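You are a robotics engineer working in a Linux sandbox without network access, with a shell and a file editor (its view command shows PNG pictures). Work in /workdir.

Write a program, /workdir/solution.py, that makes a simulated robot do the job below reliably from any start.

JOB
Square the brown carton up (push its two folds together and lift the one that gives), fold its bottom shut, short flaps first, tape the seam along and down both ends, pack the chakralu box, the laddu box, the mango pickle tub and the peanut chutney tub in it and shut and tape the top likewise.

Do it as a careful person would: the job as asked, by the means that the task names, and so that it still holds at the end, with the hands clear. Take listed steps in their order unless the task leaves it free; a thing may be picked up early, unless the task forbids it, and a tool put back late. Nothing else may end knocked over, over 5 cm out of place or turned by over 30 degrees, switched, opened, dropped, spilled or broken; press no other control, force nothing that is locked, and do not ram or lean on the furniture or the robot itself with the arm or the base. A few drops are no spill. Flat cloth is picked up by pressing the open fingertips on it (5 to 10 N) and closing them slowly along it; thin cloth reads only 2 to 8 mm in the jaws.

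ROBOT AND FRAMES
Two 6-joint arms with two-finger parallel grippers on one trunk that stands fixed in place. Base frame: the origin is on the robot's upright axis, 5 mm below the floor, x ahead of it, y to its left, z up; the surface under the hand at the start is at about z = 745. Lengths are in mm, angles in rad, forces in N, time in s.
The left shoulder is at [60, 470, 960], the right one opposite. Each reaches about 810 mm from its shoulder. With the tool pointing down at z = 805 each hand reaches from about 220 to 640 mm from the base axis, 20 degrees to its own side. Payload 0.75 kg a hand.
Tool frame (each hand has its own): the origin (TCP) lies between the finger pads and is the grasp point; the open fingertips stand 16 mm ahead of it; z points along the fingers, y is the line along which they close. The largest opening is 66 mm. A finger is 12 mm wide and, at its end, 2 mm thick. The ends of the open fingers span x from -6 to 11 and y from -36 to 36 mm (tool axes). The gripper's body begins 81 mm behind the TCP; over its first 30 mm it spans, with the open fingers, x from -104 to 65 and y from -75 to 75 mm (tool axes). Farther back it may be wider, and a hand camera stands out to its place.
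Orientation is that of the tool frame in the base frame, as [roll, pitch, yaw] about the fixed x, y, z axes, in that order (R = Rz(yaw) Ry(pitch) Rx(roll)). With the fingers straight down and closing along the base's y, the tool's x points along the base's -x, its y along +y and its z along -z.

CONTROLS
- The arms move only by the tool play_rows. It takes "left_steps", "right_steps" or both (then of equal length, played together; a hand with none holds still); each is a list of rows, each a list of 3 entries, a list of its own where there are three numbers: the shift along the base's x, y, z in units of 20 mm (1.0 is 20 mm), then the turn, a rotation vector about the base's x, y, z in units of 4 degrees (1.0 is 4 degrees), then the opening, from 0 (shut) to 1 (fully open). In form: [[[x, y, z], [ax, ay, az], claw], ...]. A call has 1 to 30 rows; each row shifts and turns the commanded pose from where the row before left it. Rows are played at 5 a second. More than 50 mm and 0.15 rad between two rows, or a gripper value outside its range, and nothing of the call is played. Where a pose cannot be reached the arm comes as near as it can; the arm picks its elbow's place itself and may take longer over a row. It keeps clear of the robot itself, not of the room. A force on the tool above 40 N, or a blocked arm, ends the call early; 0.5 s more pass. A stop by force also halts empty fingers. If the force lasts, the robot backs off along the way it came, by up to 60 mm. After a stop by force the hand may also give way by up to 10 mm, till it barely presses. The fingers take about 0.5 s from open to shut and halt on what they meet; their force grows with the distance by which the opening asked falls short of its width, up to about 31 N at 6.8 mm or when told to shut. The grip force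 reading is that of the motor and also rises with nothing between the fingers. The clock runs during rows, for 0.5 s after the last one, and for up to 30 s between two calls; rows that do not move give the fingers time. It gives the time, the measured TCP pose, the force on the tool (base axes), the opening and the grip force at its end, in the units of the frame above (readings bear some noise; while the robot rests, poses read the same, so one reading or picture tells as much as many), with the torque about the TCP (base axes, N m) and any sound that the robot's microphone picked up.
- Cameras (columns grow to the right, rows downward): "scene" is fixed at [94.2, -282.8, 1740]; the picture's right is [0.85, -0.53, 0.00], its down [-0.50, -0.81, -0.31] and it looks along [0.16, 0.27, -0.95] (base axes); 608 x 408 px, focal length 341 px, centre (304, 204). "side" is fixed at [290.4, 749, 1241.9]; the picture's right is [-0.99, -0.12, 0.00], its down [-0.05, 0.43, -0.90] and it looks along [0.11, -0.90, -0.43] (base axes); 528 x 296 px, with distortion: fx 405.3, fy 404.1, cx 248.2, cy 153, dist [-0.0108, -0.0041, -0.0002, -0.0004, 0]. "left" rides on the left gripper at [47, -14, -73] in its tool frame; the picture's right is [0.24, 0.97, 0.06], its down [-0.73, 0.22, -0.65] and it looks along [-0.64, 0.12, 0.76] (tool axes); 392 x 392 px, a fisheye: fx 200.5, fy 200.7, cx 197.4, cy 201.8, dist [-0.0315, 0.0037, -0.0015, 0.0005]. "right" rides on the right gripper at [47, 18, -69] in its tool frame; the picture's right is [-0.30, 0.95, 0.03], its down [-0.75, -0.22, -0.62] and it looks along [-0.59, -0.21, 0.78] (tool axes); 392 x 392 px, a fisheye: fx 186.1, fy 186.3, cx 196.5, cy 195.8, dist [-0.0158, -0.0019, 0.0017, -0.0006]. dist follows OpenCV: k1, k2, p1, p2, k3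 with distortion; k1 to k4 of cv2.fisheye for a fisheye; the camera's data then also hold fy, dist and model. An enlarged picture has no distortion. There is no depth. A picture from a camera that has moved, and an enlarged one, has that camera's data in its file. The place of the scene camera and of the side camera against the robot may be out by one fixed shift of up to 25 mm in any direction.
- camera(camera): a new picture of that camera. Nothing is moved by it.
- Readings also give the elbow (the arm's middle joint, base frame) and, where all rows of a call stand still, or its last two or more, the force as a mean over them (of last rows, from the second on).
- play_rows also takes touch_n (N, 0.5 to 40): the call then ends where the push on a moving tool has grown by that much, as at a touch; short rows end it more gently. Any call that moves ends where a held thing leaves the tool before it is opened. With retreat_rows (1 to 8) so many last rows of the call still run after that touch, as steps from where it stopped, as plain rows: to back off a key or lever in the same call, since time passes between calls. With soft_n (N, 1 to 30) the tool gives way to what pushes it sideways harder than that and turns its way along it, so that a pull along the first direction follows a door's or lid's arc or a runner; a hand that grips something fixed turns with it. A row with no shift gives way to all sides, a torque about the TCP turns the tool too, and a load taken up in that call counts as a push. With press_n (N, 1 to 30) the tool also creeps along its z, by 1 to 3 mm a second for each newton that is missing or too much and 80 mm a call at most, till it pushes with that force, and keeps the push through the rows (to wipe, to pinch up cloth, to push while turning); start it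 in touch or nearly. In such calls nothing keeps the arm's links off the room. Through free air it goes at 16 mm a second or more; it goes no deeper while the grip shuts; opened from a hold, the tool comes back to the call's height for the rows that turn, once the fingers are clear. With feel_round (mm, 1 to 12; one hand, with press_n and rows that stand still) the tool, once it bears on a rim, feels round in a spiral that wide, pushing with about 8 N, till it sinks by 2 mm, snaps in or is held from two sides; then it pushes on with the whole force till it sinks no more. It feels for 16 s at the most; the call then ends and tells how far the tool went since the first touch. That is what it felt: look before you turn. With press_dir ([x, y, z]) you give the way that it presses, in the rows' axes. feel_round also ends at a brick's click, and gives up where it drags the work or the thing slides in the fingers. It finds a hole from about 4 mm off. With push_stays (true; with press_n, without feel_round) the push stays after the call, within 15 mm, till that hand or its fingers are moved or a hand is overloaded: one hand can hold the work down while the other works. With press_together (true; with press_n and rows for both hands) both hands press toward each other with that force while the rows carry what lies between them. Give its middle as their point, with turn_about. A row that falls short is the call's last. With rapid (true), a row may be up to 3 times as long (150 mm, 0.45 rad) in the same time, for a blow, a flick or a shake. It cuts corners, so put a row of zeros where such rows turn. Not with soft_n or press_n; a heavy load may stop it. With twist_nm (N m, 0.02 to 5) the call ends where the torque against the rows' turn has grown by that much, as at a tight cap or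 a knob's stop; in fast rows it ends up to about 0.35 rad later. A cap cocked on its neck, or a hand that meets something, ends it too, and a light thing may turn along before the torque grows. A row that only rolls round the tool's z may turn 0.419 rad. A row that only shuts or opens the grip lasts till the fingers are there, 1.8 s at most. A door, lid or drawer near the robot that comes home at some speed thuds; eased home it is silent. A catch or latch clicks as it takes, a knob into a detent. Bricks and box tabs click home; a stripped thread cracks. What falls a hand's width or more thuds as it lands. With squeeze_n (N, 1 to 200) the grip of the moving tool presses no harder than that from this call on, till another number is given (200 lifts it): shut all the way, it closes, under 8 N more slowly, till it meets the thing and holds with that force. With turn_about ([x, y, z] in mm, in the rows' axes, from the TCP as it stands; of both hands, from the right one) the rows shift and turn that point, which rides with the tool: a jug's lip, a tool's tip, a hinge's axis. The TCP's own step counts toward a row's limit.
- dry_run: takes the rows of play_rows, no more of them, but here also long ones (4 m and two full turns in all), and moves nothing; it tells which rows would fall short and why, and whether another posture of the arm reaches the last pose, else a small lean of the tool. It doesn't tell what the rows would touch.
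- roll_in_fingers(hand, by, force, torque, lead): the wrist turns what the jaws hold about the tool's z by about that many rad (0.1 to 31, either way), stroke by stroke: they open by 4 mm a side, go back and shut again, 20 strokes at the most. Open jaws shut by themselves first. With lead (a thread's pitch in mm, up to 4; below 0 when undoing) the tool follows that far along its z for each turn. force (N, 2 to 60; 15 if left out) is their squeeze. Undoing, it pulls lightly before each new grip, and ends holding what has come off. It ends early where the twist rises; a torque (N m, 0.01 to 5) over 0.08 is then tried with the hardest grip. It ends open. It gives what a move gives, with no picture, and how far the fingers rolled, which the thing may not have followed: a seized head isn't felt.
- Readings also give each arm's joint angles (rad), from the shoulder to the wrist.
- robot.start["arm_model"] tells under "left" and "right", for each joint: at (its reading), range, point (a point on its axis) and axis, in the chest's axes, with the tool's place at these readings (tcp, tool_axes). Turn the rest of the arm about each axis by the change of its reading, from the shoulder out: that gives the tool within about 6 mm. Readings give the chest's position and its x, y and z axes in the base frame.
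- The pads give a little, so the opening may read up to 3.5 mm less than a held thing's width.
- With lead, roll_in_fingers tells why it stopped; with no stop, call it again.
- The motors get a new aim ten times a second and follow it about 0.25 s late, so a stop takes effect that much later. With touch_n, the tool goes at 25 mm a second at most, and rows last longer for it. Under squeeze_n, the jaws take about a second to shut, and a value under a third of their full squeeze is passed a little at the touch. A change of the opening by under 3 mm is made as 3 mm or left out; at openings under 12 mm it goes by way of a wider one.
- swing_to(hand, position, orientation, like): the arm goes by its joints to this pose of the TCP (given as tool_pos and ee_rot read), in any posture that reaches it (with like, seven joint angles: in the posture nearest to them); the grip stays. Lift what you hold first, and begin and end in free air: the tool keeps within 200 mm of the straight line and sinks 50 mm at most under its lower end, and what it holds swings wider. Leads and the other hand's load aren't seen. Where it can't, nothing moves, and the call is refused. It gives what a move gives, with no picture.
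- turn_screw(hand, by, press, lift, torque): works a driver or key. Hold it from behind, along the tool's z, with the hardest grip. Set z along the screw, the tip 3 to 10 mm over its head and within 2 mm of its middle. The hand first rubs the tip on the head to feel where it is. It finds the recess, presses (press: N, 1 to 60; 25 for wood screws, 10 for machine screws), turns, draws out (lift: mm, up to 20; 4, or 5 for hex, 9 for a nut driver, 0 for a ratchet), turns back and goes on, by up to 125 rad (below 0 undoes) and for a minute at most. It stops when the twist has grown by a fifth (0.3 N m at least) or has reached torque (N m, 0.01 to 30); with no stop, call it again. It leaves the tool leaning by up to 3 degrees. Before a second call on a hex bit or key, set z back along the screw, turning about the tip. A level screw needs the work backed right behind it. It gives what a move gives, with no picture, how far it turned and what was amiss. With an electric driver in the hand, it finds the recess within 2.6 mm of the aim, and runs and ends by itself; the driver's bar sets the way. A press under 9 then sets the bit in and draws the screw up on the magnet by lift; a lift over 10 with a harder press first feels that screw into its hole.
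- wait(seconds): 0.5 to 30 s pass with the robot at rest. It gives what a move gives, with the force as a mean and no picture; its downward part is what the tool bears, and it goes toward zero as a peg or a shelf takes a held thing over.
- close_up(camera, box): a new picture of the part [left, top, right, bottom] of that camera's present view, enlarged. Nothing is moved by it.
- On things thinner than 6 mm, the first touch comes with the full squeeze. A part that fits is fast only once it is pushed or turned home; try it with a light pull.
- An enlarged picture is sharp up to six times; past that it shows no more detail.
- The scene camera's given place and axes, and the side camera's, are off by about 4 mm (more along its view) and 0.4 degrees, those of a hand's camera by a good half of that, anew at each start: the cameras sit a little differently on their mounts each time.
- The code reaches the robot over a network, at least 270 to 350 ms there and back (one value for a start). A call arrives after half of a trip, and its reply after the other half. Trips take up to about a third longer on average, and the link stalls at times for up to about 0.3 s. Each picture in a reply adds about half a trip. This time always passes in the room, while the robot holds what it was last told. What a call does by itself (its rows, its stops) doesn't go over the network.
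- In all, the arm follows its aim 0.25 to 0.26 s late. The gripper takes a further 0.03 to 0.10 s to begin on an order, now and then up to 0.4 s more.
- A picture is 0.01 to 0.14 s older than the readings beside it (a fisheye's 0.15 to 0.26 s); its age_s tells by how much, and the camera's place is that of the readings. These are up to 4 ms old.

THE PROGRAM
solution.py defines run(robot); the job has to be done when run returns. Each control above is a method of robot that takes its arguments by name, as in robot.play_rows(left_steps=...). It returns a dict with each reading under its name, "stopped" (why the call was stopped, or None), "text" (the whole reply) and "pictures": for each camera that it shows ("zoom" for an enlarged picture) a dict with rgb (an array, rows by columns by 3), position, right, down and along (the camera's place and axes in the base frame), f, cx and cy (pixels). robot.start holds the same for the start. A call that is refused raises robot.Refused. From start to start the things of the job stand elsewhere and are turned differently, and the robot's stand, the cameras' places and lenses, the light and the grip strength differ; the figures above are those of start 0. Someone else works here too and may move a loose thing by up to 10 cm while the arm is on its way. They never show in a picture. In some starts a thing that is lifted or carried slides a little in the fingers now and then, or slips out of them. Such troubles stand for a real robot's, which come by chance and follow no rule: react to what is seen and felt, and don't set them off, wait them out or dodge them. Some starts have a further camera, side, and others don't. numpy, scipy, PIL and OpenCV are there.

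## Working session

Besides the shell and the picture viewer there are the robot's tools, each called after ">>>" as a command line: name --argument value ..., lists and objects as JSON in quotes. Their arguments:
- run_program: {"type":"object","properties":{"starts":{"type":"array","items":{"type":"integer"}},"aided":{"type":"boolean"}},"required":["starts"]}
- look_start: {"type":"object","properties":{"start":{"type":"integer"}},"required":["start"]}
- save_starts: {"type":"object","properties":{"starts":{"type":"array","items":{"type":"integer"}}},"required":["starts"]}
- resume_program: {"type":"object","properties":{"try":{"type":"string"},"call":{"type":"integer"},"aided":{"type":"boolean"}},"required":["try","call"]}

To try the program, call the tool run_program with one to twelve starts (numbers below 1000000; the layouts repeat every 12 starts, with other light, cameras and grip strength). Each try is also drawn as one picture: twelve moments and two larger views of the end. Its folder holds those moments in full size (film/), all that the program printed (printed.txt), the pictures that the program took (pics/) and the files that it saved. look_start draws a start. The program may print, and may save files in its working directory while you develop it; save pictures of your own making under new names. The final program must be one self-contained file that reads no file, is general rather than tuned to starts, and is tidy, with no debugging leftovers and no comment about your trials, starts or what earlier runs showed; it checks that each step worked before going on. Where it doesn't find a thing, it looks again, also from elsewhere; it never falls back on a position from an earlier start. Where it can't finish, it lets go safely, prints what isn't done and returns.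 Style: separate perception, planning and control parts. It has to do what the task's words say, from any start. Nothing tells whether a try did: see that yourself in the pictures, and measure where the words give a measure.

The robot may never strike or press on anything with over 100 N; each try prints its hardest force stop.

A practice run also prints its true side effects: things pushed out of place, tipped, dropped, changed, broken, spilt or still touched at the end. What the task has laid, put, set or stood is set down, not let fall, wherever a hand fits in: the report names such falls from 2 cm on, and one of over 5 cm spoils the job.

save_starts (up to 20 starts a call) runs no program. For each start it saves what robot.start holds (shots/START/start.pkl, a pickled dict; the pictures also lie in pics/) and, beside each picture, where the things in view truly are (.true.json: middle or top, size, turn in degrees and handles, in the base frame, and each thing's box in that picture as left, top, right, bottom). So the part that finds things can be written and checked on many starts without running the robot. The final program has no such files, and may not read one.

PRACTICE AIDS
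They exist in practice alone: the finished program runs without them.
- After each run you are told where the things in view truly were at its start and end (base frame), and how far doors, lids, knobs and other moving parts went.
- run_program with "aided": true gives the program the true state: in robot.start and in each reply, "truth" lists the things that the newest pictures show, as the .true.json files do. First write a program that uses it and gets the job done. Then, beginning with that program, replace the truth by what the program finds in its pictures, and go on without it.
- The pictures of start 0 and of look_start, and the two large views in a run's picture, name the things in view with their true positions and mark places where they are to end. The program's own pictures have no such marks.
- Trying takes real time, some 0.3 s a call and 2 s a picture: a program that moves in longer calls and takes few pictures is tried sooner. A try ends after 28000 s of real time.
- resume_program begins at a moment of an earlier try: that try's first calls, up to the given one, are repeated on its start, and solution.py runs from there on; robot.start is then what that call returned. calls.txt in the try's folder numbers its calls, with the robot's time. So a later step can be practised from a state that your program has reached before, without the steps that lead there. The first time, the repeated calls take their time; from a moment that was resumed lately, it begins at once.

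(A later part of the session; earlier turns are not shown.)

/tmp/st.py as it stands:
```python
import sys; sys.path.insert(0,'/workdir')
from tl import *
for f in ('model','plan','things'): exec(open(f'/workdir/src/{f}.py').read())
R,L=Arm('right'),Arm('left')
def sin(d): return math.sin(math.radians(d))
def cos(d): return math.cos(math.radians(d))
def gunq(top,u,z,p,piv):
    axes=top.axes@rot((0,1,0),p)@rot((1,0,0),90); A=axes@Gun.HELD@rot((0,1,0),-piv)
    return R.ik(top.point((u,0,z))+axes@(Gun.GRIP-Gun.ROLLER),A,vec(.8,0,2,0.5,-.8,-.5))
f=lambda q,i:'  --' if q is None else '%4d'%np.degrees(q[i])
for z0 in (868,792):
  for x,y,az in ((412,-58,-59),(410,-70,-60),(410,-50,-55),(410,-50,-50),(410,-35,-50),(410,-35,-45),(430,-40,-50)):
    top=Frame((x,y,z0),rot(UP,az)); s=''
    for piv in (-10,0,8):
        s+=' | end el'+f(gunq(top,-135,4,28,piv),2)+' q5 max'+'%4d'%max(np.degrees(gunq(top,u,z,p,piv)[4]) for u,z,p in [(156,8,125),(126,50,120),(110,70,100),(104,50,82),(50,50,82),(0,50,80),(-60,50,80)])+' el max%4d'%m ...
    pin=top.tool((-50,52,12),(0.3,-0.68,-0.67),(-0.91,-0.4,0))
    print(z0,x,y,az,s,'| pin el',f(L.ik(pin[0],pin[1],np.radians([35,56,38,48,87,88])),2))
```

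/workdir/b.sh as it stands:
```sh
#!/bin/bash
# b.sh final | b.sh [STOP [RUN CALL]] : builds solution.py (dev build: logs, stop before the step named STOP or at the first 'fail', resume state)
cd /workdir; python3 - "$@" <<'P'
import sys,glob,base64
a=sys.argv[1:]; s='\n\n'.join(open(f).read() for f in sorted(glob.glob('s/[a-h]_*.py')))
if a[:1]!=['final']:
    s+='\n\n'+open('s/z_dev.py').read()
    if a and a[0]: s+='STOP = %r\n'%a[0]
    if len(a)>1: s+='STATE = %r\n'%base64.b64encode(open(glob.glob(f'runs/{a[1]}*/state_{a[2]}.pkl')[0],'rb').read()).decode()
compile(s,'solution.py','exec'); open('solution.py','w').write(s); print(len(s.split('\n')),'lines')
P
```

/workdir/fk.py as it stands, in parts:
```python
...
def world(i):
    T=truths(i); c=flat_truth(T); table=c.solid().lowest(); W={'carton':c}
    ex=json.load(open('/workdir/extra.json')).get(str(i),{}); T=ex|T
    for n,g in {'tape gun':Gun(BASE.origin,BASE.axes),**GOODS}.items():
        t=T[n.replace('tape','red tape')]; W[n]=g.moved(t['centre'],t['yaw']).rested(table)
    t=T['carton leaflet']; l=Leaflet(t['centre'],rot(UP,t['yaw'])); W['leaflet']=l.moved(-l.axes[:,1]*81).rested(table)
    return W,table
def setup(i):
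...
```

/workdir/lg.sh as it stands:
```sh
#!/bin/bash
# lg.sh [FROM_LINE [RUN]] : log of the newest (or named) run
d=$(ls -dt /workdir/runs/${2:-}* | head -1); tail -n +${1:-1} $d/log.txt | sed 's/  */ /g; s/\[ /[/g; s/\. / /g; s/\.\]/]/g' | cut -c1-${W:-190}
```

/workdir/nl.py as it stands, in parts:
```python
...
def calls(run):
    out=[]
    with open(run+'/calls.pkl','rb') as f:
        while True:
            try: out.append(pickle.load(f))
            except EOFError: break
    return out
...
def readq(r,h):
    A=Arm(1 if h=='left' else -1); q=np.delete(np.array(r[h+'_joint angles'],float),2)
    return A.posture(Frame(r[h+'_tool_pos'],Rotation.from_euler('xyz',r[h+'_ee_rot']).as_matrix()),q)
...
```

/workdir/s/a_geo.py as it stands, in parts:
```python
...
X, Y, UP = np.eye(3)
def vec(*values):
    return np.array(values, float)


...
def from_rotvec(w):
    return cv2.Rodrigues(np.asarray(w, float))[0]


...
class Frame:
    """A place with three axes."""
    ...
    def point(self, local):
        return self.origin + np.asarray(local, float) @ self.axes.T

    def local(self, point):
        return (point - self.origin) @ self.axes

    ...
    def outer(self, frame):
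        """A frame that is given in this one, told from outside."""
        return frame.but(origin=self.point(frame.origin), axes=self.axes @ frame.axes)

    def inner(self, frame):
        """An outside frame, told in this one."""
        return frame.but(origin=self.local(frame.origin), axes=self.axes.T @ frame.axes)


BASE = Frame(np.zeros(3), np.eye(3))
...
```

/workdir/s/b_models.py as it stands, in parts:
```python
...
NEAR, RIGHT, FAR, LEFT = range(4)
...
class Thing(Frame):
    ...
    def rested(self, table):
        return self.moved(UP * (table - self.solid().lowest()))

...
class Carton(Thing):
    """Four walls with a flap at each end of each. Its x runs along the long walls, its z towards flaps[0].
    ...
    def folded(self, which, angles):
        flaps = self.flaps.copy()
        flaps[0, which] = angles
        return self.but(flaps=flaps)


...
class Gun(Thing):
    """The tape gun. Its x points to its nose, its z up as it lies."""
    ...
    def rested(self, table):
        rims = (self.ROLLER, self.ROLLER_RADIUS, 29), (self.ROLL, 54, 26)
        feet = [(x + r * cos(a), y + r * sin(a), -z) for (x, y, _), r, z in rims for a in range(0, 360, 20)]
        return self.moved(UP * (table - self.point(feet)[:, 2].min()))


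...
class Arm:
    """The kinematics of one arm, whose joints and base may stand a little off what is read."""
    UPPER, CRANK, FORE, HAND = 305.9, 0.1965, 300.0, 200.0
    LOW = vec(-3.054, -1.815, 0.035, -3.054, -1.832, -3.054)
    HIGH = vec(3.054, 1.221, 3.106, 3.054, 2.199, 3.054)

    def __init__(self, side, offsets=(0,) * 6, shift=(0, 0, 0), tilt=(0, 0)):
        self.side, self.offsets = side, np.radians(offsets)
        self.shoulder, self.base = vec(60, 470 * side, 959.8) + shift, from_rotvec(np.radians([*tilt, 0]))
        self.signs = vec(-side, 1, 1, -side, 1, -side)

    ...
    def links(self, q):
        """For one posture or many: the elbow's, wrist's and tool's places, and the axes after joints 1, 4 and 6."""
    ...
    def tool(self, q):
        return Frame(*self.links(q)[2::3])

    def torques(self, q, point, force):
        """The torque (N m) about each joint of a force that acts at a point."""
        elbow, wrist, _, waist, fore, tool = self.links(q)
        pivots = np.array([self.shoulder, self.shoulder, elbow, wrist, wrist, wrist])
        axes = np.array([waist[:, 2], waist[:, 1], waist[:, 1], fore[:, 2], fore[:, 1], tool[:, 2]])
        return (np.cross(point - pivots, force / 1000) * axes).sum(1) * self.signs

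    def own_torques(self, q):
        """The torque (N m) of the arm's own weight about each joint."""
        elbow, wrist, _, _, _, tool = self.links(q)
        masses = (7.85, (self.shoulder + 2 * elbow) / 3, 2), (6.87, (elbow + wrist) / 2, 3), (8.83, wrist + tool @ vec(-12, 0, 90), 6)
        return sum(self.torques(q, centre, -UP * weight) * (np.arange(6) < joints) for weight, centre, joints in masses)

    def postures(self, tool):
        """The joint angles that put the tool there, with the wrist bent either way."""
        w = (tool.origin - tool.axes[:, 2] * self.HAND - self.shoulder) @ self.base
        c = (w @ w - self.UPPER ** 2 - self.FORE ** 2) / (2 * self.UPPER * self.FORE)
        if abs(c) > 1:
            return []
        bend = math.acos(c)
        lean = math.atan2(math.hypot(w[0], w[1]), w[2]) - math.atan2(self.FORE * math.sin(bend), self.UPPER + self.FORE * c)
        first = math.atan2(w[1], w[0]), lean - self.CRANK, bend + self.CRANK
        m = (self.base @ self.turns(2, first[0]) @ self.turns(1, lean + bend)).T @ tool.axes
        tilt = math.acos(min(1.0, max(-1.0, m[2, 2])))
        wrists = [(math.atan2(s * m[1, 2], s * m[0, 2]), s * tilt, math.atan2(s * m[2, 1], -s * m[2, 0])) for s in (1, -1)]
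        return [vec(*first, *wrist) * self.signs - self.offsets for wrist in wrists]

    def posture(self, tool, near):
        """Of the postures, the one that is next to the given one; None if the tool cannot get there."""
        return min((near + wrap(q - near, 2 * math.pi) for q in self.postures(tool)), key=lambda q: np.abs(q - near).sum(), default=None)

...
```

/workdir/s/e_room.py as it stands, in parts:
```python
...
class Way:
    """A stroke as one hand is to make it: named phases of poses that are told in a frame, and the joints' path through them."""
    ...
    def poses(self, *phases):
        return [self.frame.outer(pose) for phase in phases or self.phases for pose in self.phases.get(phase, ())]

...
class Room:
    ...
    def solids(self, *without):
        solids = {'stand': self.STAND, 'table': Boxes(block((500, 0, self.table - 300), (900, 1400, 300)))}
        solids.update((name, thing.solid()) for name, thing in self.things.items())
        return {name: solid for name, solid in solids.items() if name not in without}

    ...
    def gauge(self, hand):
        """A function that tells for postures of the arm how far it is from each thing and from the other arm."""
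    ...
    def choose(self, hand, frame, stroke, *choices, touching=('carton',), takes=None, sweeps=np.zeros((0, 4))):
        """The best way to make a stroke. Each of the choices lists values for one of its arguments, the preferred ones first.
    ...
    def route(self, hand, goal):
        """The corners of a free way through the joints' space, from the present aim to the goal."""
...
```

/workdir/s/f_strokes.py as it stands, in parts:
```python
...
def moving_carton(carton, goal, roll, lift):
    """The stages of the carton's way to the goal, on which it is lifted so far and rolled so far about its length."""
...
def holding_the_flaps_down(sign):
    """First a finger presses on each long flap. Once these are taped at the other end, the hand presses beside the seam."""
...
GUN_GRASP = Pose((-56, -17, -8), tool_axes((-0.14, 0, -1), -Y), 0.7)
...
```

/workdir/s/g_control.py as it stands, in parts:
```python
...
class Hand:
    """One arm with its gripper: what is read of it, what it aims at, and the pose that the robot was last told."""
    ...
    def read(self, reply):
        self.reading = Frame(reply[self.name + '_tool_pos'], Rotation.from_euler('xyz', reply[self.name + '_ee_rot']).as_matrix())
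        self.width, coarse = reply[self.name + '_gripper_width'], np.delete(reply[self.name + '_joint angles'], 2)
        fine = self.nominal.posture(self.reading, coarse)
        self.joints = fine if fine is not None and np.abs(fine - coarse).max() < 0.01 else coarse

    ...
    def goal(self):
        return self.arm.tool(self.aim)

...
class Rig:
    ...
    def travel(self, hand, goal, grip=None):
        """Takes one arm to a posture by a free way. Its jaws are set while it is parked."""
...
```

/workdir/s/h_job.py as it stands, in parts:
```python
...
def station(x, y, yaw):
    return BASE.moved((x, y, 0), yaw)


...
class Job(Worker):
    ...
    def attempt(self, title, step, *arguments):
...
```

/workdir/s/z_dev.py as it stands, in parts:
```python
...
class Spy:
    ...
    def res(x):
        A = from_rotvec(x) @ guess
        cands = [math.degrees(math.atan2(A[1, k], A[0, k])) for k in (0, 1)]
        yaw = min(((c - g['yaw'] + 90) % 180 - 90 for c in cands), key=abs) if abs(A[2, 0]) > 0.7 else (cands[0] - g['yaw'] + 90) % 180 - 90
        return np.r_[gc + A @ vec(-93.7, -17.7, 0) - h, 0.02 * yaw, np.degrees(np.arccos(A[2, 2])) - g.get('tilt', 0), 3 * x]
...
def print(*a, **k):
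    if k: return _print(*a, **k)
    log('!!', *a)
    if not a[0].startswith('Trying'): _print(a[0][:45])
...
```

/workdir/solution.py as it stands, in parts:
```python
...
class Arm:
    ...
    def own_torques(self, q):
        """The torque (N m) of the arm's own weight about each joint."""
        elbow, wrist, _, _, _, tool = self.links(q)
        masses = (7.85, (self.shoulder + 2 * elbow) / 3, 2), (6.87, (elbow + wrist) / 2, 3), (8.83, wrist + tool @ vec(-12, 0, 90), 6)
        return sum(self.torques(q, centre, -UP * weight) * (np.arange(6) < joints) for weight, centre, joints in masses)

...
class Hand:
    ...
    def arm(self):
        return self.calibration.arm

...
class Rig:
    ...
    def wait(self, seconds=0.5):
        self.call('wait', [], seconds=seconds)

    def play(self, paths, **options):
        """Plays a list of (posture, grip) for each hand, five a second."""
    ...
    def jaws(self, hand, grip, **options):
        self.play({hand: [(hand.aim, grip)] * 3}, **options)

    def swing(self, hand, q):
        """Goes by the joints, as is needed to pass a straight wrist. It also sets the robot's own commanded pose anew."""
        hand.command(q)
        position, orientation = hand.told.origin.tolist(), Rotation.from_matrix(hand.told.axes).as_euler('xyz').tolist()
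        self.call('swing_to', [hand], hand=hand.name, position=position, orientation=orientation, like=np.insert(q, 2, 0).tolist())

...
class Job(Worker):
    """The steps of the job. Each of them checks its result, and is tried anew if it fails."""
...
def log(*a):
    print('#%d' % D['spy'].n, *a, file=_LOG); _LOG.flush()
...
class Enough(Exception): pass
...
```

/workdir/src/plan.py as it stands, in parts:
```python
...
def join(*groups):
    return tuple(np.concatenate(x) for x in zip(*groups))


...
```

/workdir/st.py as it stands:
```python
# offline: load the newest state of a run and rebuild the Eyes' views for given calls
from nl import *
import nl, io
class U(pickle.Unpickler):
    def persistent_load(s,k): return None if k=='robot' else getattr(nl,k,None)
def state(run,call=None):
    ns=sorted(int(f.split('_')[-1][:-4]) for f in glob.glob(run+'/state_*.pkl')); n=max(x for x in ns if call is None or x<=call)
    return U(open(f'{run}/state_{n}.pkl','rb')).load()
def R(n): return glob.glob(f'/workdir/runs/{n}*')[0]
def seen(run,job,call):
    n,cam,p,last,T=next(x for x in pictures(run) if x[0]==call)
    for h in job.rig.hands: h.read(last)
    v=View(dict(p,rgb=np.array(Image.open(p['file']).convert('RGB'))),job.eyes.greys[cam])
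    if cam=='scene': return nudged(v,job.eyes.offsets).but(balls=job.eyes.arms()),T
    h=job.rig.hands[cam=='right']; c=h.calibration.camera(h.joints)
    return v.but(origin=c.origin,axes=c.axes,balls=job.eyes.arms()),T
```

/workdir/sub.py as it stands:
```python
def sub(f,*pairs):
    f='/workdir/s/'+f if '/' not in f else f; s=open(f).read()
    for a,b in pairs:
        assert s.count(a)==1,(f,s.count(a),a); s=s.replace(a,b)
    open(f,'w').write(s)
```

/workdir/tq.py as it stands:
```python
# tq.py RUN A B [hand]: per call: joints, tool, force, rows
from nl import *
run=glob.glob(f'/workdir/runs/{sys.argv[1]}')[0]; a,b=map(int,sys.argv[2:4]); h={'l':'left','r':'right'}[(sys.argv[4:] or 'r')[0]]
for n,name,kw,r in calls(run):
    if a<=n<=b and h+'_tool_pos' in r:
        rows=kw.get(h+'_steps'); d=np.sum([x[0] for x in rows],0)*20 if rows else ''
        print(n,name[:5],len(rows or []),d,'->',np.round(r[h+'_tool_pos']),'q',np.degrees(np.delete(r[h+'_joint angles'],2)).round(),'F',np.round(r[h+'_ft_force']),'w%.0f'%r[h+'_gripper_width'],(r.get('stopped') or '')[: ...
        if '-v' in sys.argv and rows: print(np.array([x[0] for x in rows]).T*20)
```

View /workdir/v/m.png

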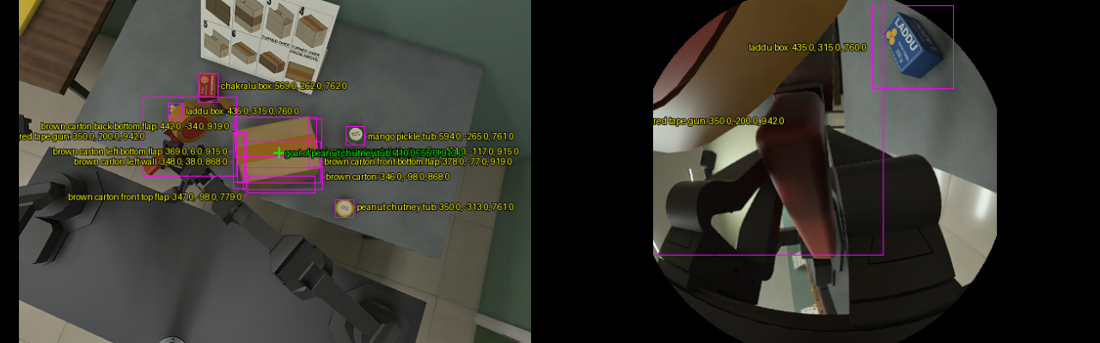

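```bash
cd /workdir
grep -h " cut " runs/085_start[45]/log.txt runs/08[23]_start11/log.txt | sed 's/  */ /g' | cut -c1-50; ls runs/085_start23/state*; cat > x/sh1.py <<'E'
def _try(self):
    rig, h = self.rig, self.right; r = D['spy']
    rig.wait()
    for x in rig.hands: x.told, x.aim = x.reading, x.joints
    h.grip = 0.0
    def go(dq, n=6):
        h.told, h.aim = h.reading, h.joints
        try:
            rig.swing(h, h.aim); q0 = h.joints; a = h.aim
            rig.play({h: [(a + np.radians(dq) * (k + 1) / n, 0.0) for k in range(n)]})
        except Failed as e: log('stop', str(e)[:30])
        log(dq, 'moved', np.degrees(h.joints - q0)[:3], np.degrees(h.joints).round()[:3], 'own %.2f' % h.arm.own_torques(h.joints)[1], np.round(r.last['right_ft_force']))
    go([7, 0, 0, 0, 0, 0])
    for k in range(7):
        go([0, -5, 0, 0, 0, 0])
        if h.joints[1] < 0.6: break
        go([0, 0, 5, 0, -4, 0])
    raise Enough()
Job.do = _try
E
./b.sh '' 085_start23 $(ls runs/085_start23/state* | sed 's/.*_//; s/.pkl//' | sort -n | awk '$1<341' | tail -1); cat x/sh1.py >> solution.py
```

```text
#426 cut r [-0.9 -0.6 2.1] F11 w20 roller [-161.1 
#367 cut r [-1. 1. 3.2] F10 w20 roller [-155.3 -0.
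#717 cut r [-0.2 1.8 1.6] F17 w20 roller [-157.8 -
#312 cut r [-1.2 1.8 3.8] F11 w20 roller [-149. -5
#341 cut r [-0.7 1.8 4.3] F11 w20 roller [-159.7 -
#641 cut r [0.7 0.5 2.4] F18 w20 roller [-158.8 -6
#672 cut r [ 0.5 -1.6 4.7] F18 w19 roller [-155.3 
runs/085_start23/state_0.pkl
runs/085_start23/state_126.pkl
runs/085_start23/state_138.pkl
runs/085_start23/state_176.pkl
runs/085_start23/state_228.pkl
runs/085_start23/state_249.pkl
runs/085_start23/state_273.pkl
runs/085_start23/state_365.pkl
1884 lines
```

>>> resume_program --try "085_start23" --call 345

```text
start 23: the program ran to its end; ended at 966 s after 21 calls; force stops 1, the hardest at 40 N; side effects: parcel gun is still touched; picture: runs/086_start23/film.png
truly, at the start (base frame, mm): brown carton middle [446.0, 51.0, 744.0], turned -79.0 degrees; chakralu box middle [569.0, 262.0, 762.0], turned -157.0 degrees; brown carton inside top [402.0, 43.0, 820.0], turned -79.0 degrees; laddu box middle [435.0, 315.0, 760.0], turned -155.0 degrees; mango pickle tub middle [531.0, -264.0, 761.0], turned -56.0 degrees; peanut chutney tub middle [350.0, -313.0, 761.0], turned -83.0 degrees; brown carton back bottom flap middle [386.0, -113.0, 753.0], turned to 0.0 degrees (shut 90.0, open 0.0); brown carton back wall middle [474.0, -96.0, 753.0], turned to 178.0 degrees (shut 90.0, open 0.0); brown carton front bottom flap middle [359.0, 35.0, 744.0], turned to 0.0 degrees (shut 90.0, open 0.0); brown carton left bottom flap middle [356.0, 70.0, 750.0], turned to 0.0 degrees (shut 90.0, open 0.0); brown carton back top flap middle [561.0, -80.0, 753.0], turned to 0.0 degrees (shut 90.0, open 0.0); brown carton left wall middle [440.0, 85.0, 750.0], turned to 2.0 degrees (shut 90.0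, open 0.0); brown carton front top flap middle [533.0, 67.0, 744.0], turned to 0.0 degrees (shut 90.0, open 0.0); brown carton left top flap middle [523.0, 101.0, 750.0], turned to 0.0 degrees (shut 90.0, open 0.0); red tape gun middle [482.0, -432.0, 771.0], turned -3.0 degrees
truly, at the end (base frame, mm): brown carton middle [346.0, -98.0, 868.0], turned -56.0 degrees; chakralu box middle [569.0, 262.0, 762.0], turned -157.0 degrees; brown carton inside top [410.0, -55.0, 913.0], turned -56.0 degrees; laddu box middle [435.0, 315.0, 760.0], turned -155.0 degrees; mango pickle tub middle [594.0, -265.0, 761.0], turned -56.0 degrees; peanut chutney tub middle [350.0, -313.0, 761.0], turned -83.0 degrees; brown carton back bottom flap middle [442.0, -34.0, 919.0], turned to 90.3 degrees (shut 90.0, open 0.0); brown carton left bottom flap middle [369.0, 6.0, 915.0], turned to 90.0 degrees (shut 90.0, open 0.0); red tape gun middle [226.0, 61.0, 1010.0], turned -70.0 degrees; brown carton back wall middle [474.0, -13.0, 868.0], turned to 90.0 degrees (shut 90.0, open 0.0); brown carton front bottom flap middle [378.0, -77.0, 919.0], turned to 90.3 degrees (shut 90.0, open 0.0); brown carton left wall middle [348.0, 38.0, 868.0], turned to 90.0 degrees (shut 90.0, open 0.0); brown carton right bottom flap middle [451.0, -117.0, 915.0], turned to 90.0 degrees (shut 90.0, open 0.0); brown carton back top flap middle [473.0, -13.0, 779.0], turned to 1.0 degrees (shut 90.0, open 0.0); brown carton left top flap middle [348.0, 38.0, 783.0], turned to 0.0 degrees (shut 90.0, open 0.0); brown carton front top flap middle [347.0, -98.0, 779.0], turned to 0.8 degrees (shut 90.0, open 0.0)
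truly, parts that move: brown carton back bottom flap turns from 90 (shut) to 0 (open) degrees: 0 at the start, 0 to 90.6 on the way, 90.3 at the end; brown carton back wall turns from 90 (shut) to 0 (open) degrees: 178 at the start, 45 to 178 on the way, 90 at the end; brown carton front bottom flap turns from 90 (shut) to 0 (open) degrees: 0 at the start, -0.7 to 90.3 on the way, 90.3 at the end; brown carton left bottom flap turns from 90 (shut) to 0 (open) degrees: 0 at the start, 0 to 129 on the way, 90 at the end; brown carton back top flap turns from 90 (shut) to 0 (open) degrees: 0 at the start, -1.3 to 3.6 on the way, 1 at the end; brown carton left wall turns from 90 (shut) to 0 (open) degrees: 2 at the start, 2 to 135 on the way, 90 at the end; brown carton front top flap turns from 90 (shut) to 0 (open) degrees: 0 at the start, -0.4 to 1.8 on the way, 0.8 at the end; brown carton left top flap turns from 90 (shut) to 0 (open) degrees: 0 at the start, 0 to 0 on the way, 0 at the end
```

```bash
cd /workdir; W=110 ./lg.sh
```

```text
#276 play_rows heard: snap
#276 [7, 0, 0, 0, 0, 0] moved [7 -0.2 1 ] [91 50 62] own 9.65 [-0 12 -9]
#278 play_rows stopped in row 6 (right hand): the arm was blocked; the commanded pose is now the measured one
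#278 stop stopped in row 6 (right hand):
#278 [0, -5, 0, 0, 0, 0] moved [0.1 -0 0 ] [91 50 62] own 9.64 [-1 4 -1]
#280 [0, 0, 5, 0, -4, 0] moved [0 0 5.1] [91 50 68] own 9.47 [1 15 -8]
#282 [0, -5, 0, 0, 0, 0] moved [0.1 -3.9 -0 ] [91 46 68] own 9.34 [1 11 -10]
#284 [0, 0, 5, 0, -4, 0] moved [-0 -0 4.9] [91 46 73] own 9.16 [1 14 -7]
#286 [0, -5, 0, 0, 0, 0] moved [0.1 -3.8 0.1] [91 42 73] own 9.01 [0 7 -11]
#288 [0, 0, 5, 0, -4, 0] moved [0.1 -0 4.5] [91 42 78] own 8.83 [1 11 -7]
#290 [0, -5, 0, 0, 0, 0] moved [0 -4.3 0.3] [91 38 79] own 8.64 [0 18 -9]
#292 [0, 0, 5, 0, -4, 0] moved [0 0 5] [91 38 84] own 8.44 [0 13 -7]
#294 [0, -5, 0, 0, 0, 0] moved [0.1 -3.7 0 ] [91 34 84] own 8.26 [1 7 -10]
#294 == end t 966.1 wall 39
```

```bash
cd /workdir
cat > t7.py <<'E'
from nl import *
for s in (0,1,2,3,4,5,6,7,8,9,10,23):
    out=[]
    for h,side in (('left',1),('right',-1)):
        A=Arm(side); told=None; rows=[]
        for n,name,kw,r in calls(f'runs/085_start{s}')[:125]:
            if name=='swing_to' and kw['hand']==h: told=Frame(kw['position'],Rotation.from_euler('xyz',kw['orientation']).as_matrix())
            if name=='play_rows' and h+'_steps' in kw and told:
                hist=[told]
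                for d,w,g in kw[h+'_steps']: told=Frame(told.origin+np.array(d)*20,from_rotvec(np.radians(w)*4)@told.axes); hist.append(told)
                q=readq(r,h); qc=A.posture(told,q); qp=A.posture(hist[max(0,len(hist)-4)],q)
                if abs(qc[1]-qp[1])>0.04: rows.append((np.degrees(qc[1]-q[1]),A.own_torques(q)[1],np.sign(qc[1]-qp[1])))
        e,t,sg=np.array(rows).T; x=np.linalg.lstsq(np.c_[-0.175*t,sg*(0.48+0.093*np.abs(t))],e,rcond=None)[0]; out+=['%.2f/%.2f'%tuple(x),'max %.1f'%t.max()]
    print(s,*out)
E
python3 t7.py; cat > t8.py <<'E'
from fk import *
M={}
for i in map(int,sys.argv[1:]):
    r,job=setup(i); oc=Hand.command
    def cmd(h,q):
        oc(h,q); t=h.arm.own_torques(q)[1]+(h.arm.torques(q,h.goal.point(h.held.point(h.held.MASS)),-UP*h.held.WEIGHT)[1] if h.held else 0)
        k=(job.todo[0][0][:22],PH[0],h.name[0]); M[k]=max(M.get(k,(0,)),(round(float(t),1),i))
    Hand.command=cmd; PH=['']; op=job.rig.perform
    def pf(w,p,*a): PH[0]=list(w[0].phases)[-2]+'/'+p; op(w,p,*a); PH[0]=''
    job.rig.perform=pf
    while job.todo and job.attempt(*job.todo[0]): job.todo.pop(0)
    Hand.command=oc
B={}
for k,v in M.items(): kk=(k[0],k[1].split('/')[0],k[2]); B[kk]=max(B.get(kk,(0,)),v)
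print('; '.join('%s|%s|%s %s'%(*k,v) for k,v in B.items() if v[0]>9.3 and k[1] or v[0]>9.3 and 'find' in k[0]))
E
(python3 t8.py 0 1 2 3 4 5 & python3 t8.py 6 7 8 9 10 11; wait)
```

```text
0 1.08/1.07 max 9.6 1.04/1.03 max 9.0
1 1.08/1.17 max 9.4 1.14/1.00 max 9.2
2 1.17/1.10 max 9.5 1.01/1.04 max 9.1
3 1.05/0.88 max 9.2 1.15/1.00 max 9.0
4 1.07/1.18 max 8.9 1.10/1.14 max 9.4
5 1.08/1.08 max 9.6 0.99/0.99 max 9.4
6 1.08/1.05 max 9.3 1.11/1.11 max 8.2
7 1.11/1.05 max 8.9 1.09/1.09 max 9.0
8 1.10/1.16 max 9.2 1.11/1.07 max 8.2
9 1.05/1.07 max 9.4 1.03/1.03 max 9.2
10 1.07/0.95 max 9.6 1.12/1.10 max 8.9
23 1.04/0.99 max 9.5 1.07/1.07 max 9.5
find the carton and ca||l (9.5, 11); find the carton and ca||r (9.4, 6); square the carton up|carry|r (10.2, 11); tape the bottom|reach|r (10.7, 10); tape the bottom|left end|r (10.9, 11); turn the carton over|carry|r (10.0, 6); pack the chakralu box|ready|l (10.0, 9); pack the laddu box|reach|l (9.5, 10); pack the laddu box|ready|l (9.4, 8); pack the peanut chutne|ready|r (9.4, 11); tape the top|carry|r (10.0, 6); tape the top|reach|r (10.7, 10); tape the top|give way|l (9.4, 8); tape the top|left end|r (11.1, 11); put the tape gun back|carry|r (11.0, 10); pack the laddu box|ready|r (10.0, 7); tape the bottom|carry|r (11.0, 10)
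find the carton and ca||l (9.7, 3); find the carton and ca||r (9.5, 1); square the carton up|raise|l (9.6, 3); square the carton up|raise|r (9.8, 5); tape the bottom|reach|r (10.9, 5); tape the bottom|left end|r (10.9, 5); pack the chakralu box|ready|l (10.0, 3); pack the laddu box|reach|l (9.6, 2); pack the peanut chutne|ready|r (9.4, 5); tape the top|reach|r (10.9, 5); tape the top|left end|r (11.1, 5); tape the bottom|carry|r (11.1, 5); put the tape gun back|carry|r (11.1, 5); pack the laddu box|ready|r (10.0, 3); pack the peanut chutne|reach|l (10.2, 3); pack the peanut chutne|ready|l (9.4, 3)
```

```bash
cd /workdir; cat > t9.py <<'E'
from st import *
A=Arm(-1); G=GUN_GRASP.inner(Gun(BASE.origin,BASE.axes))
for run in ('085_start23','086_start23','085_start4','085_start5','082_start11','083_start11','072_start11','062_start11'):
    prev=None; out=[]
    for n,name,kw,r in calls('runs/'+run):
        if 'right_tool_pos' not in r: continue
        q=readq(r,'right'); gun=15<r['right_gripper_width']<26
        t=A.own_torques(q)[1]+gun*A.torques(q,A.tool(q).point(G.point(G.MASS)),-UP*2.5)[1]
        if prev and name=='play_rows' and 'right_steps' in kw and prev[0]>10.5 and sum(x[0][2] for x in kw['right_steps'])>2: out.append('%d: %.2f(q2 %.0f)%s'%(n,prev[0],np.degrees(prev[1]),'up' if q[1]<prev[1]-0.02 else 'STUCK'))
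        prev=t,q[1]
    print(run,*out[:6])
E
python3 t9.py
```

```text
085_start23 342: 11.13(q2 50)STUCK 350: 11.51(q2 54)STUCK 353: 11.40(q2 54)STUCK 355: 11.42(q2 54)STUCK 358: 11.75(q2 54)STUCK 360: 11.78(q2 54)STUCK
086_start23 278: 11.22(q2 50)STUCK 282: 10.98(q2 50)up 286: 10.60(q2 46)up
085_start4 425: 10.76(q2 45)up
085_start5 341: 10.52(q2 56)STUCK 366: 11.15(q2 50)up 691: 10.56(q2 60)up 716: 11.00(q2 55)up
082_start11 311: 10.77(q2 44)up 340: 10.73(q2 45)up
083_start11 640: 11.01(q2 54)up 671: 11.06(q2 56)up
072_start11 443: 10.91(q2 52)STUCK 444: 10.92(q2 51)up
062_start11
```

```bash
cd /workdir; python3 - <<'E'
from sub import sub
sub('b_models.py',
('''    def postures(self, tool):''','''    def reserve(self, q, held):
        """For each of many postures, the torque (N m) that the shoulder has to spare when it lifts the arm and what it holds."""
        elbow, wrist, place, waist, _, tool = self.links(np.atleast_2d(q))
        masses = self.masses(elbow, wrist, tool) + ([(held.WEIGHT, place + tool @ held.point(held.MASS))] if held else [])
        return self.STRENGTH - sum(weight / 1000 * ((centre - self.shoulder) * waist[..., 0]).sum(1) for weight, centre in masses)

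    def postures(self, tool):'''),
('''    def own_torques(self, q):''','''    def masses(self, elbow, wrist, tool):
        """The weights and centres of upper arm, forearm and hand."""
        return [(7.85, (self.shoulder + 2 * elbow) / 3), (6.87, (elbow + wrist) / 2), (8.83, wrist + tool @ vec(-12, 0, 90))]

    def own_torques(self, q):'''),
('''        masses = (7.85, (self.shoulder + 2 * elbow) / 3, 2), (6.87, (elbow + wrist) / 2, 3), (8.83, wrist + tool @ vec(-12, 0, 90), 6)
        return sum(self.torques(q, centre, -UP * weight) * (np.arange(6) < joints) for weight, centre, joints in masses)
''','''        masses = zip(self.masses(elbow, wrist, tool), (2, 3, 6))
        return sum(self.torques(q, centre, -UP * weight) * (np.arange(6) < joints) for (weight, centre), joints in masses)
'''),
("    UPPER, CRANK, FORE, HAND = 305.9, 0.1965, 300.0, 200.0","    UPPER, CRANK, FORE, HAND, STRENGTH = 305.9, 0.1965, 300.0, 200.0, 10.7"))
E
cat > t10.py <<'E'
from fk import *
def ev(job,st,top):
    room=job.room; c=st.outer(Carton((0,0,0),np.eye(3),90))
    if top: c.flaps=np.array([[0]*4,[90.]*4])
    c=c.rested(room.table); L,Rr=job.left,job.right; res={}
    def t(k,f):
        try: w=f(); res[k]=(w.gap,w.ease,w.hand.arm.reserve(w.path,w.hand.held).min())
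        except Failed: res[k]=(-9,-9,9)
    job.things['carton']=c
    for h in (L,Rr):
        t('slide'+h.name[0],lambda:room.choose(h,BASE,clasping,[moving_carton(c,st,0,0)],[-h.side],(0,180),(0.8,1.2) if h is Rr and top else (0.24,),(0.2,0.0)))
        t('short'+h.name[0],lambda:room.choose(h,c,folding_a_short_flap,[-h.side],(1,-1),(0,.15,-.15,.3,-.3)))
    job.things['carton']=c=c.folded([LEFT,RIGHT],80)
    t('far',lambda:room.choose(L,c,folding_the_far_flap,(1,-1),(0,-.15,-.3))); t('wedge',lambda:room.choose(Rr,c,wedging_the_short_flaps))
    job.things['carton']=c=c.folded([FAR],52)
    t('near',lambda:room.choose(Rr,c,folding_the_near_flap,(1,-1))); t('brace',lambda:room.choose(L,c,bracing_the_far_wall,(1,-1),(-.45,-.35)))
    job.things['carton']=c=c.folded([NEAR],52); Rr.held=GUN_GRASP.inner(Gun(BASE.origin,BASE.axes)); Rr.width=20
    t('tape',lambda:room.choose(Rr,c,taping,[Rr.held])); Rr.held=None; t('hold',lambda:room.choose(L,c,holding_the_flaps_down,(1,-1)))
    return res
if __name__=='__main__':
  r,job=setup(8); W,table=world(8); job.room.table=table; job.things['leaflet']=world(3)[0]['leaflet']
  for x,y,yaw in eval(sys.argv[1]):
    a,b=ev(job,station(x,y,yaw),0),ev(job,station(x,y,yaw),1)
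    print(x,y,yaw,'res %.2f %.2f'%(a['tape'][2],b['tape'][2]),*['%s%s(%.0f %.2f %.1f)'%(p,k,*v) for p,d in (('b',a),('t',b)) for k,v in d.items() if v[0]<7 or v[1]<0.12 or (v[2]<0.3 and k!='tape')])
E
python3 t10.py "[(412,-54,-56)]+[(x,y,a) for x in (380,400) for y in (-80,-110) for a in (-56,-62)]" & python3 t10.py "[(x,y,a) for x in (420,) for y in (-80,-110,-140) for a in (-50,-56,-62)]"; wait
```

```text
420 -80 -50 res 0.80 0.55 bslider(-9 -9.00 9.0) bwedge(12 0.05 3.2) tslidel(-9 -9.00 9.0) twedge(12 0.06 3.0) ttape(2 0.34 0.5)
420 -80 -56 res 0.24 0.03 bhold(12 -0.04 1.1) ttape(5 0.32 0.0) thold(12 0.11 1.0)
420 -80 -62 res -0.31 -0.47 bhold(-9 -9.00 9.0) thold(-9 -9.00 9.0)
420 -110 -50 res 1.38 1.08 bslider(-9 -9.00 9.0) bwedge(-9 -9.00 9.0) bhold(12 0.03 1.1) tslidel(-9 -9.00 9.0) twedge(-9 -9.00 9.0) ttape(2 0.34 1.1)
420 -110 -56 res 0.81 0.56 bhold(-9 -9.00 9.0) ttape(5 0.35 0.6) thold(-9 -9.00 9.0)
420 -110 -62 res 0.26 0.06 bhold(-9 -9.00 9.0) thold(-9 -9.00 9.0)
420 -140 -50 res 1.63 1.31 bslider(12 0.04 1.3) bwedge(-9 -9.00 9.0) bhold(-9 -9.00 9.0) tslidel(-9 -9.00 9.0) twedge(-9 -9.00 9.0) ttape(2 0.34 1.3) thold(-9 -9.00 9.0)
420 -140 -56 res 1.38 1.09 bwedge(12 0.08 4.0) bhold(-9 -9.00 9.0) twedge(12 0.08 3.7) ttape(5 0.35 1.1) thold(-9 -9.00 9.0)
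420 -140 -62 res 0.83 0.58 bhold(-9 -9.00 9.0) thold(-9 -9.00 9.0)
412 -54 -56 res -0.23 -0.41 tslidel(3 0.35 3.9) ttape(2 0.24 -0.4)
380 -80 -56 res 0.37 0.16 tslidel(-9 -9.00 9.0) ttape(2 0.32 0.2)
380 -80 -62 res -0.16 -0.33 bhold(12 0.08 1.3) tslidel(2 0.35 3.8) ttape(2 0.23 -0.3)
380 -110 -56 res 0.96 0.70 tslidel(-9 -9.00 9.0) ttape(2 0.35 0.7)
380 -110 -62 res 0.42 0.21 bhold(-9 -9.00 9.0) tslidel(2 0.35 3.5) ttape(2 0.32 0.2) thold(12 -0.02 0.8)
400 -80 -56 res 0.31 0.10 tslidel(-9 -9.00 9.0) ttape(2 0.32 0.1)
400 -80 -62 res -0.23 -0.40 bhold(12 -0.23 1.0) ttape(6 0.23 -0.4) thold(12 0.04 0.9)
400 -110 -56 res 0.89 0.64 bhold(12 -0.10 1.0) tslidel(-9 -9.00 9.0) ttape(2 0.35 0.6) thold(12 0.09 0.9)
400 -110 -62 res 0.35 0.14 bhold(-9 -9.00 9.0) ttape(6 0.32 0.1) thold(-9 -9.00 9.0)
```

```bash
cd /workdir; cat > t11.py <<'E'
from t10 import *
r,job=setup(8); W,table=world(0); A=job.left.arm
for top in (0,1):
    c=station(420,-88,-56).outer(Carton((0,0,0),np.eye(3),90))
    if top: c.flaps=np.array([[0]*4,[90.]*4])
    c=c.rested(table); print('shoulder',c.local(A.shoulder))
    for p in Way(job.left,c,holding_the_flaps_down(1)).poses():
        w=p.origin-200*p.axes[:,2]; print('%.0f'%np.linalg.norm(w-A.shoulder),[np.degrees(q).round() for q in A.postures(p)][:1],end='; ')
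    print()
E
python3 t11.py | sed 's/array//g; s/  */ /g; s/\.,/,/g'
```

```text
shoulder [-663.9 13.6 88.3]
429 [([ 49, 17, 101, 91, 24, -103.])]; 418 [([ 49, 21, 104, 105, 25, -119.])]; 415 [([ 49, 23, 105, 112, 26, -126.])]; 410 [([ 49, 30, 106, 124, 29, -140.])]; 421 [([ 49, 20, 103, 102, 24, -115.])]; 602 [([ 38, 58, 25, 48, 91, -81.])]; 589 [([ 38, 58, 39, 48, 81, -92.])]; 605 [([ 38, 61, 16, 48, 95, -77.])]; 
shoulder [-663.9 13.6 162.5]
413 [([ 49, 25, 105, 116, 27, -130.])]; 409 [([ 49, 30, 106, 125, 30, -141.])]; 409 [([ 49, 33, 106, 129, 31, -146.])]; 413 [([ 49, 40, 105, 136, 36, -154.])]; 410 [([ 49, 29, 106, 123, 29, -139.])]; 589 [([ 38, 58, 39, 48, 81, -92.])]; 584 [([ 38, 64, 42, 50, 75, -98.])]; 590 [([ 38, 58, 37, 48, 83, -90.])]; 
```

```bash
cd /workdir; ./lg.sh 1 085_start4 | grep -B8 "no tape was" | sed -E 's/\| c \[[^]]*\]//; s/play_rows //' | cut -c1-125; ./lg.sh 1 085_start4 | grep -B5 -m1 "out of reach" | cut -c1-110
```

```text
#342 hold l [10.1 -2 48.8] F31 w33  -56 0 tip 0 sk 89 [90, 90, 90, 90]
#343 see carton [416.3 -57.3 862.3] -56.2 roll 0 skew 90 | err [-2.6 -2.2 -2.4] 0.1 roll 0 tip 0 skew 89 [[90, 90, 90, 90], [
#344 held gun [7.1 -0.3 0.9 -0.6 -0.4 -0.2] [[50, 135]]
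#344 roller err [-5.2 -3.8 2.7]
#345 heard: rip, rip
#345 right end r [-6.2 2.9 9.5] F12 w20 roller [125 1.9 47.8]  -56 0 tip 0 sk 89 [90, 90, 90, 90]
#349 heard: rip
#350 first half r [6.3 3.3 -9.4] F15 w24 roller [118 7.6 60.1]  -56 0 tip 0 sk 89 [90, 90, 90, 90]
#350 !! Trying to tape the bottom: no tape was heard to come off the roll.
--
#788 hold l [16.1 -0.7 48.6] F34 w33  -57 0 tip 0 sk 92 [90, 90, 90, 90]
#789 see carton [411.2 -64.1 788.1] -56.7 roll 0 skew 92 | err [-2.7 -2.6 -2.6] 0.4 roll 0 tip 0 skew 92 [[90, 90, 90, 90], [
#790 held gun [3.7 -1.1 -7.2 -0.4 2.6 0.7] [[86, 129]]
#790 roller err [-2.1 -4 -0.7]
#791 heard: rip, snap, rip, rip
#791 right end r [-5.9 3 3.6] F11 w20 roller [124.9 1.9 41.4]  -57 0 tip 0 sk 92 [90, 90, 90, 90]
#796 heard: rip
#796 first half r [14.4 3.8 -20.7] F17 w24 roller [123.7 6.5 48.3]  -57 0 tip 0 sk 92 [90, 90, 90, 90]
#796 !! Trying to tape the top: no tape was heard to come off the roll.
#675 see leaflet NOT FOUND [64, 120] r150
#686 see leaflet [632.2 24.3 735.8] -87.4 [107, 166] r260
#687 see leaflet [632.1 24.3 735.8] -87.3 [106, 171] r40
#687 at ['fold', 'leave'] l 0.28 r 0.23
#687 lower r [285 -410 140.9] F9 w59
#687 !! Trying to fold the top's far flap: a pose is out of reach of the right hand.
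```

```bash
cd /workdir
./lg.sh 1 085_start7 | grep -E "see tape|moved_things|^#[0-9]+ == " | cut -c1-75 | head -14; grep -h "moved_things" runs/085_start*/log.txt | sed 's/^#[0-9]* *//' | sort | uniq -c; cat > t12.py <<'E'
from st import *
run='runs/085_start7'; job=state(run,369)[0]; C=calls(run); h=job.right; room=job.room
gun=job.things['tape gun']; w=room.choose(h,gun,lifting_the_gun,(1,-1),(0,30,-30),(0,-60,60,-120),(0,-60,60),touching=['tape gun'],takes=gun)
h.held=w.poses('reach')[0].inner(job.things.pop('tape gun')); h.read(C[379][3]); h.aim=w.path[-1]
t=room.choose(h,job.carton,taping,[h.held]); print(np.degrees([h.joints,h.aim,t.path[0]]).round(),room.gauge(h)(np.array([h.aim,t.path[0]])).round(),list(room.solids()))
for k in range(3):
    t0=time.time()
    try: print(len(room.route(h,t.path[0])),time.time()-t0)
    except Failed as e: print(e,time.time()-t0)
E
python3 t12.py
```

```text
#0 == find the carton and calibrate the arms t 0.0 wall 0 cpu 0
#121 == find the other things t 251.0 wall 171 cpu 6
#128 see tape [406.5 -453.2 767.9] 35.0 | err [1.5 -3.2 0.9] -0.0 tilt 0 [1
#129 see tape [406.6 -453.3 767.9] 35.0 | err [1.6 -3.3 0.9] -0.0 tilt 0 [1
#133 == square the carton up t 251.0 wall 237 cpu 18
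#203 see tape [401.7 -451 767.9] 35.1 | err [-3.3 -1 0.9] 0.1 tilt 0 [98, 1
#214 see tape [402.8 -510.8 767.9] 35.5 | err [1.8 -2.8 0.9] -0.5 tilt 0 [1
#243 see tape [397.7 -508.6 767.9] 35.5 | err [-3.3 -0.6 0.9] -0.5 tilt 0 [
#255 see tape [369.7 -561.7 767.9] 35.4 | err [1.7 -3.7 0.9] -0.6 tilt 0 [1
#275 == fold the bottom's short flaps t 647.9 wall 501 cpu 24
#324 == fold the bottom's far flap t 817.9 wall 614 cpu 26
#345 == fold the bottom's near flap t 903.8 wall 678 cpu 26
#369 == tape the bottom t 983.8 wall 747 cpu 27
#373 see tape [365.1 -560.5 767.9] 34.4 | err [-2.9 -2.5 0.9] -1.6 tilt 0 [
      2 moved_things ['carton', 'mango pickle tub', 'peanut chutney tub']
      1 moved_things ['carton', 'mango pickle tub']
      2 moved_things ['carton']
      2 moved_things ['leaflet']
      1 moved_things ['mango pickle tub']
[[-46.  41. 108.  40. 119. 131.]
 [-46.  41. 106.  41. 120. 131.]
 [  6.  33. 109. -25. -61.  72.]] [[898.  55.  59. 330. 323. 155. 768. 171. 839.  35.]
 [721.  75.  86. 108.  29. 173. 417.  93. 507.  32.]] ['stand', 'table', 'leaflet', 'carton', 'laddu box', 'mango pickle tub', 'peanut chutney tub', 'chakralu box']
there is no free way for the right arm 9.942137718200684
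there is no free way for the right arm 10.001482963562012
there is no free way for the right arm 9.81940221786499
```

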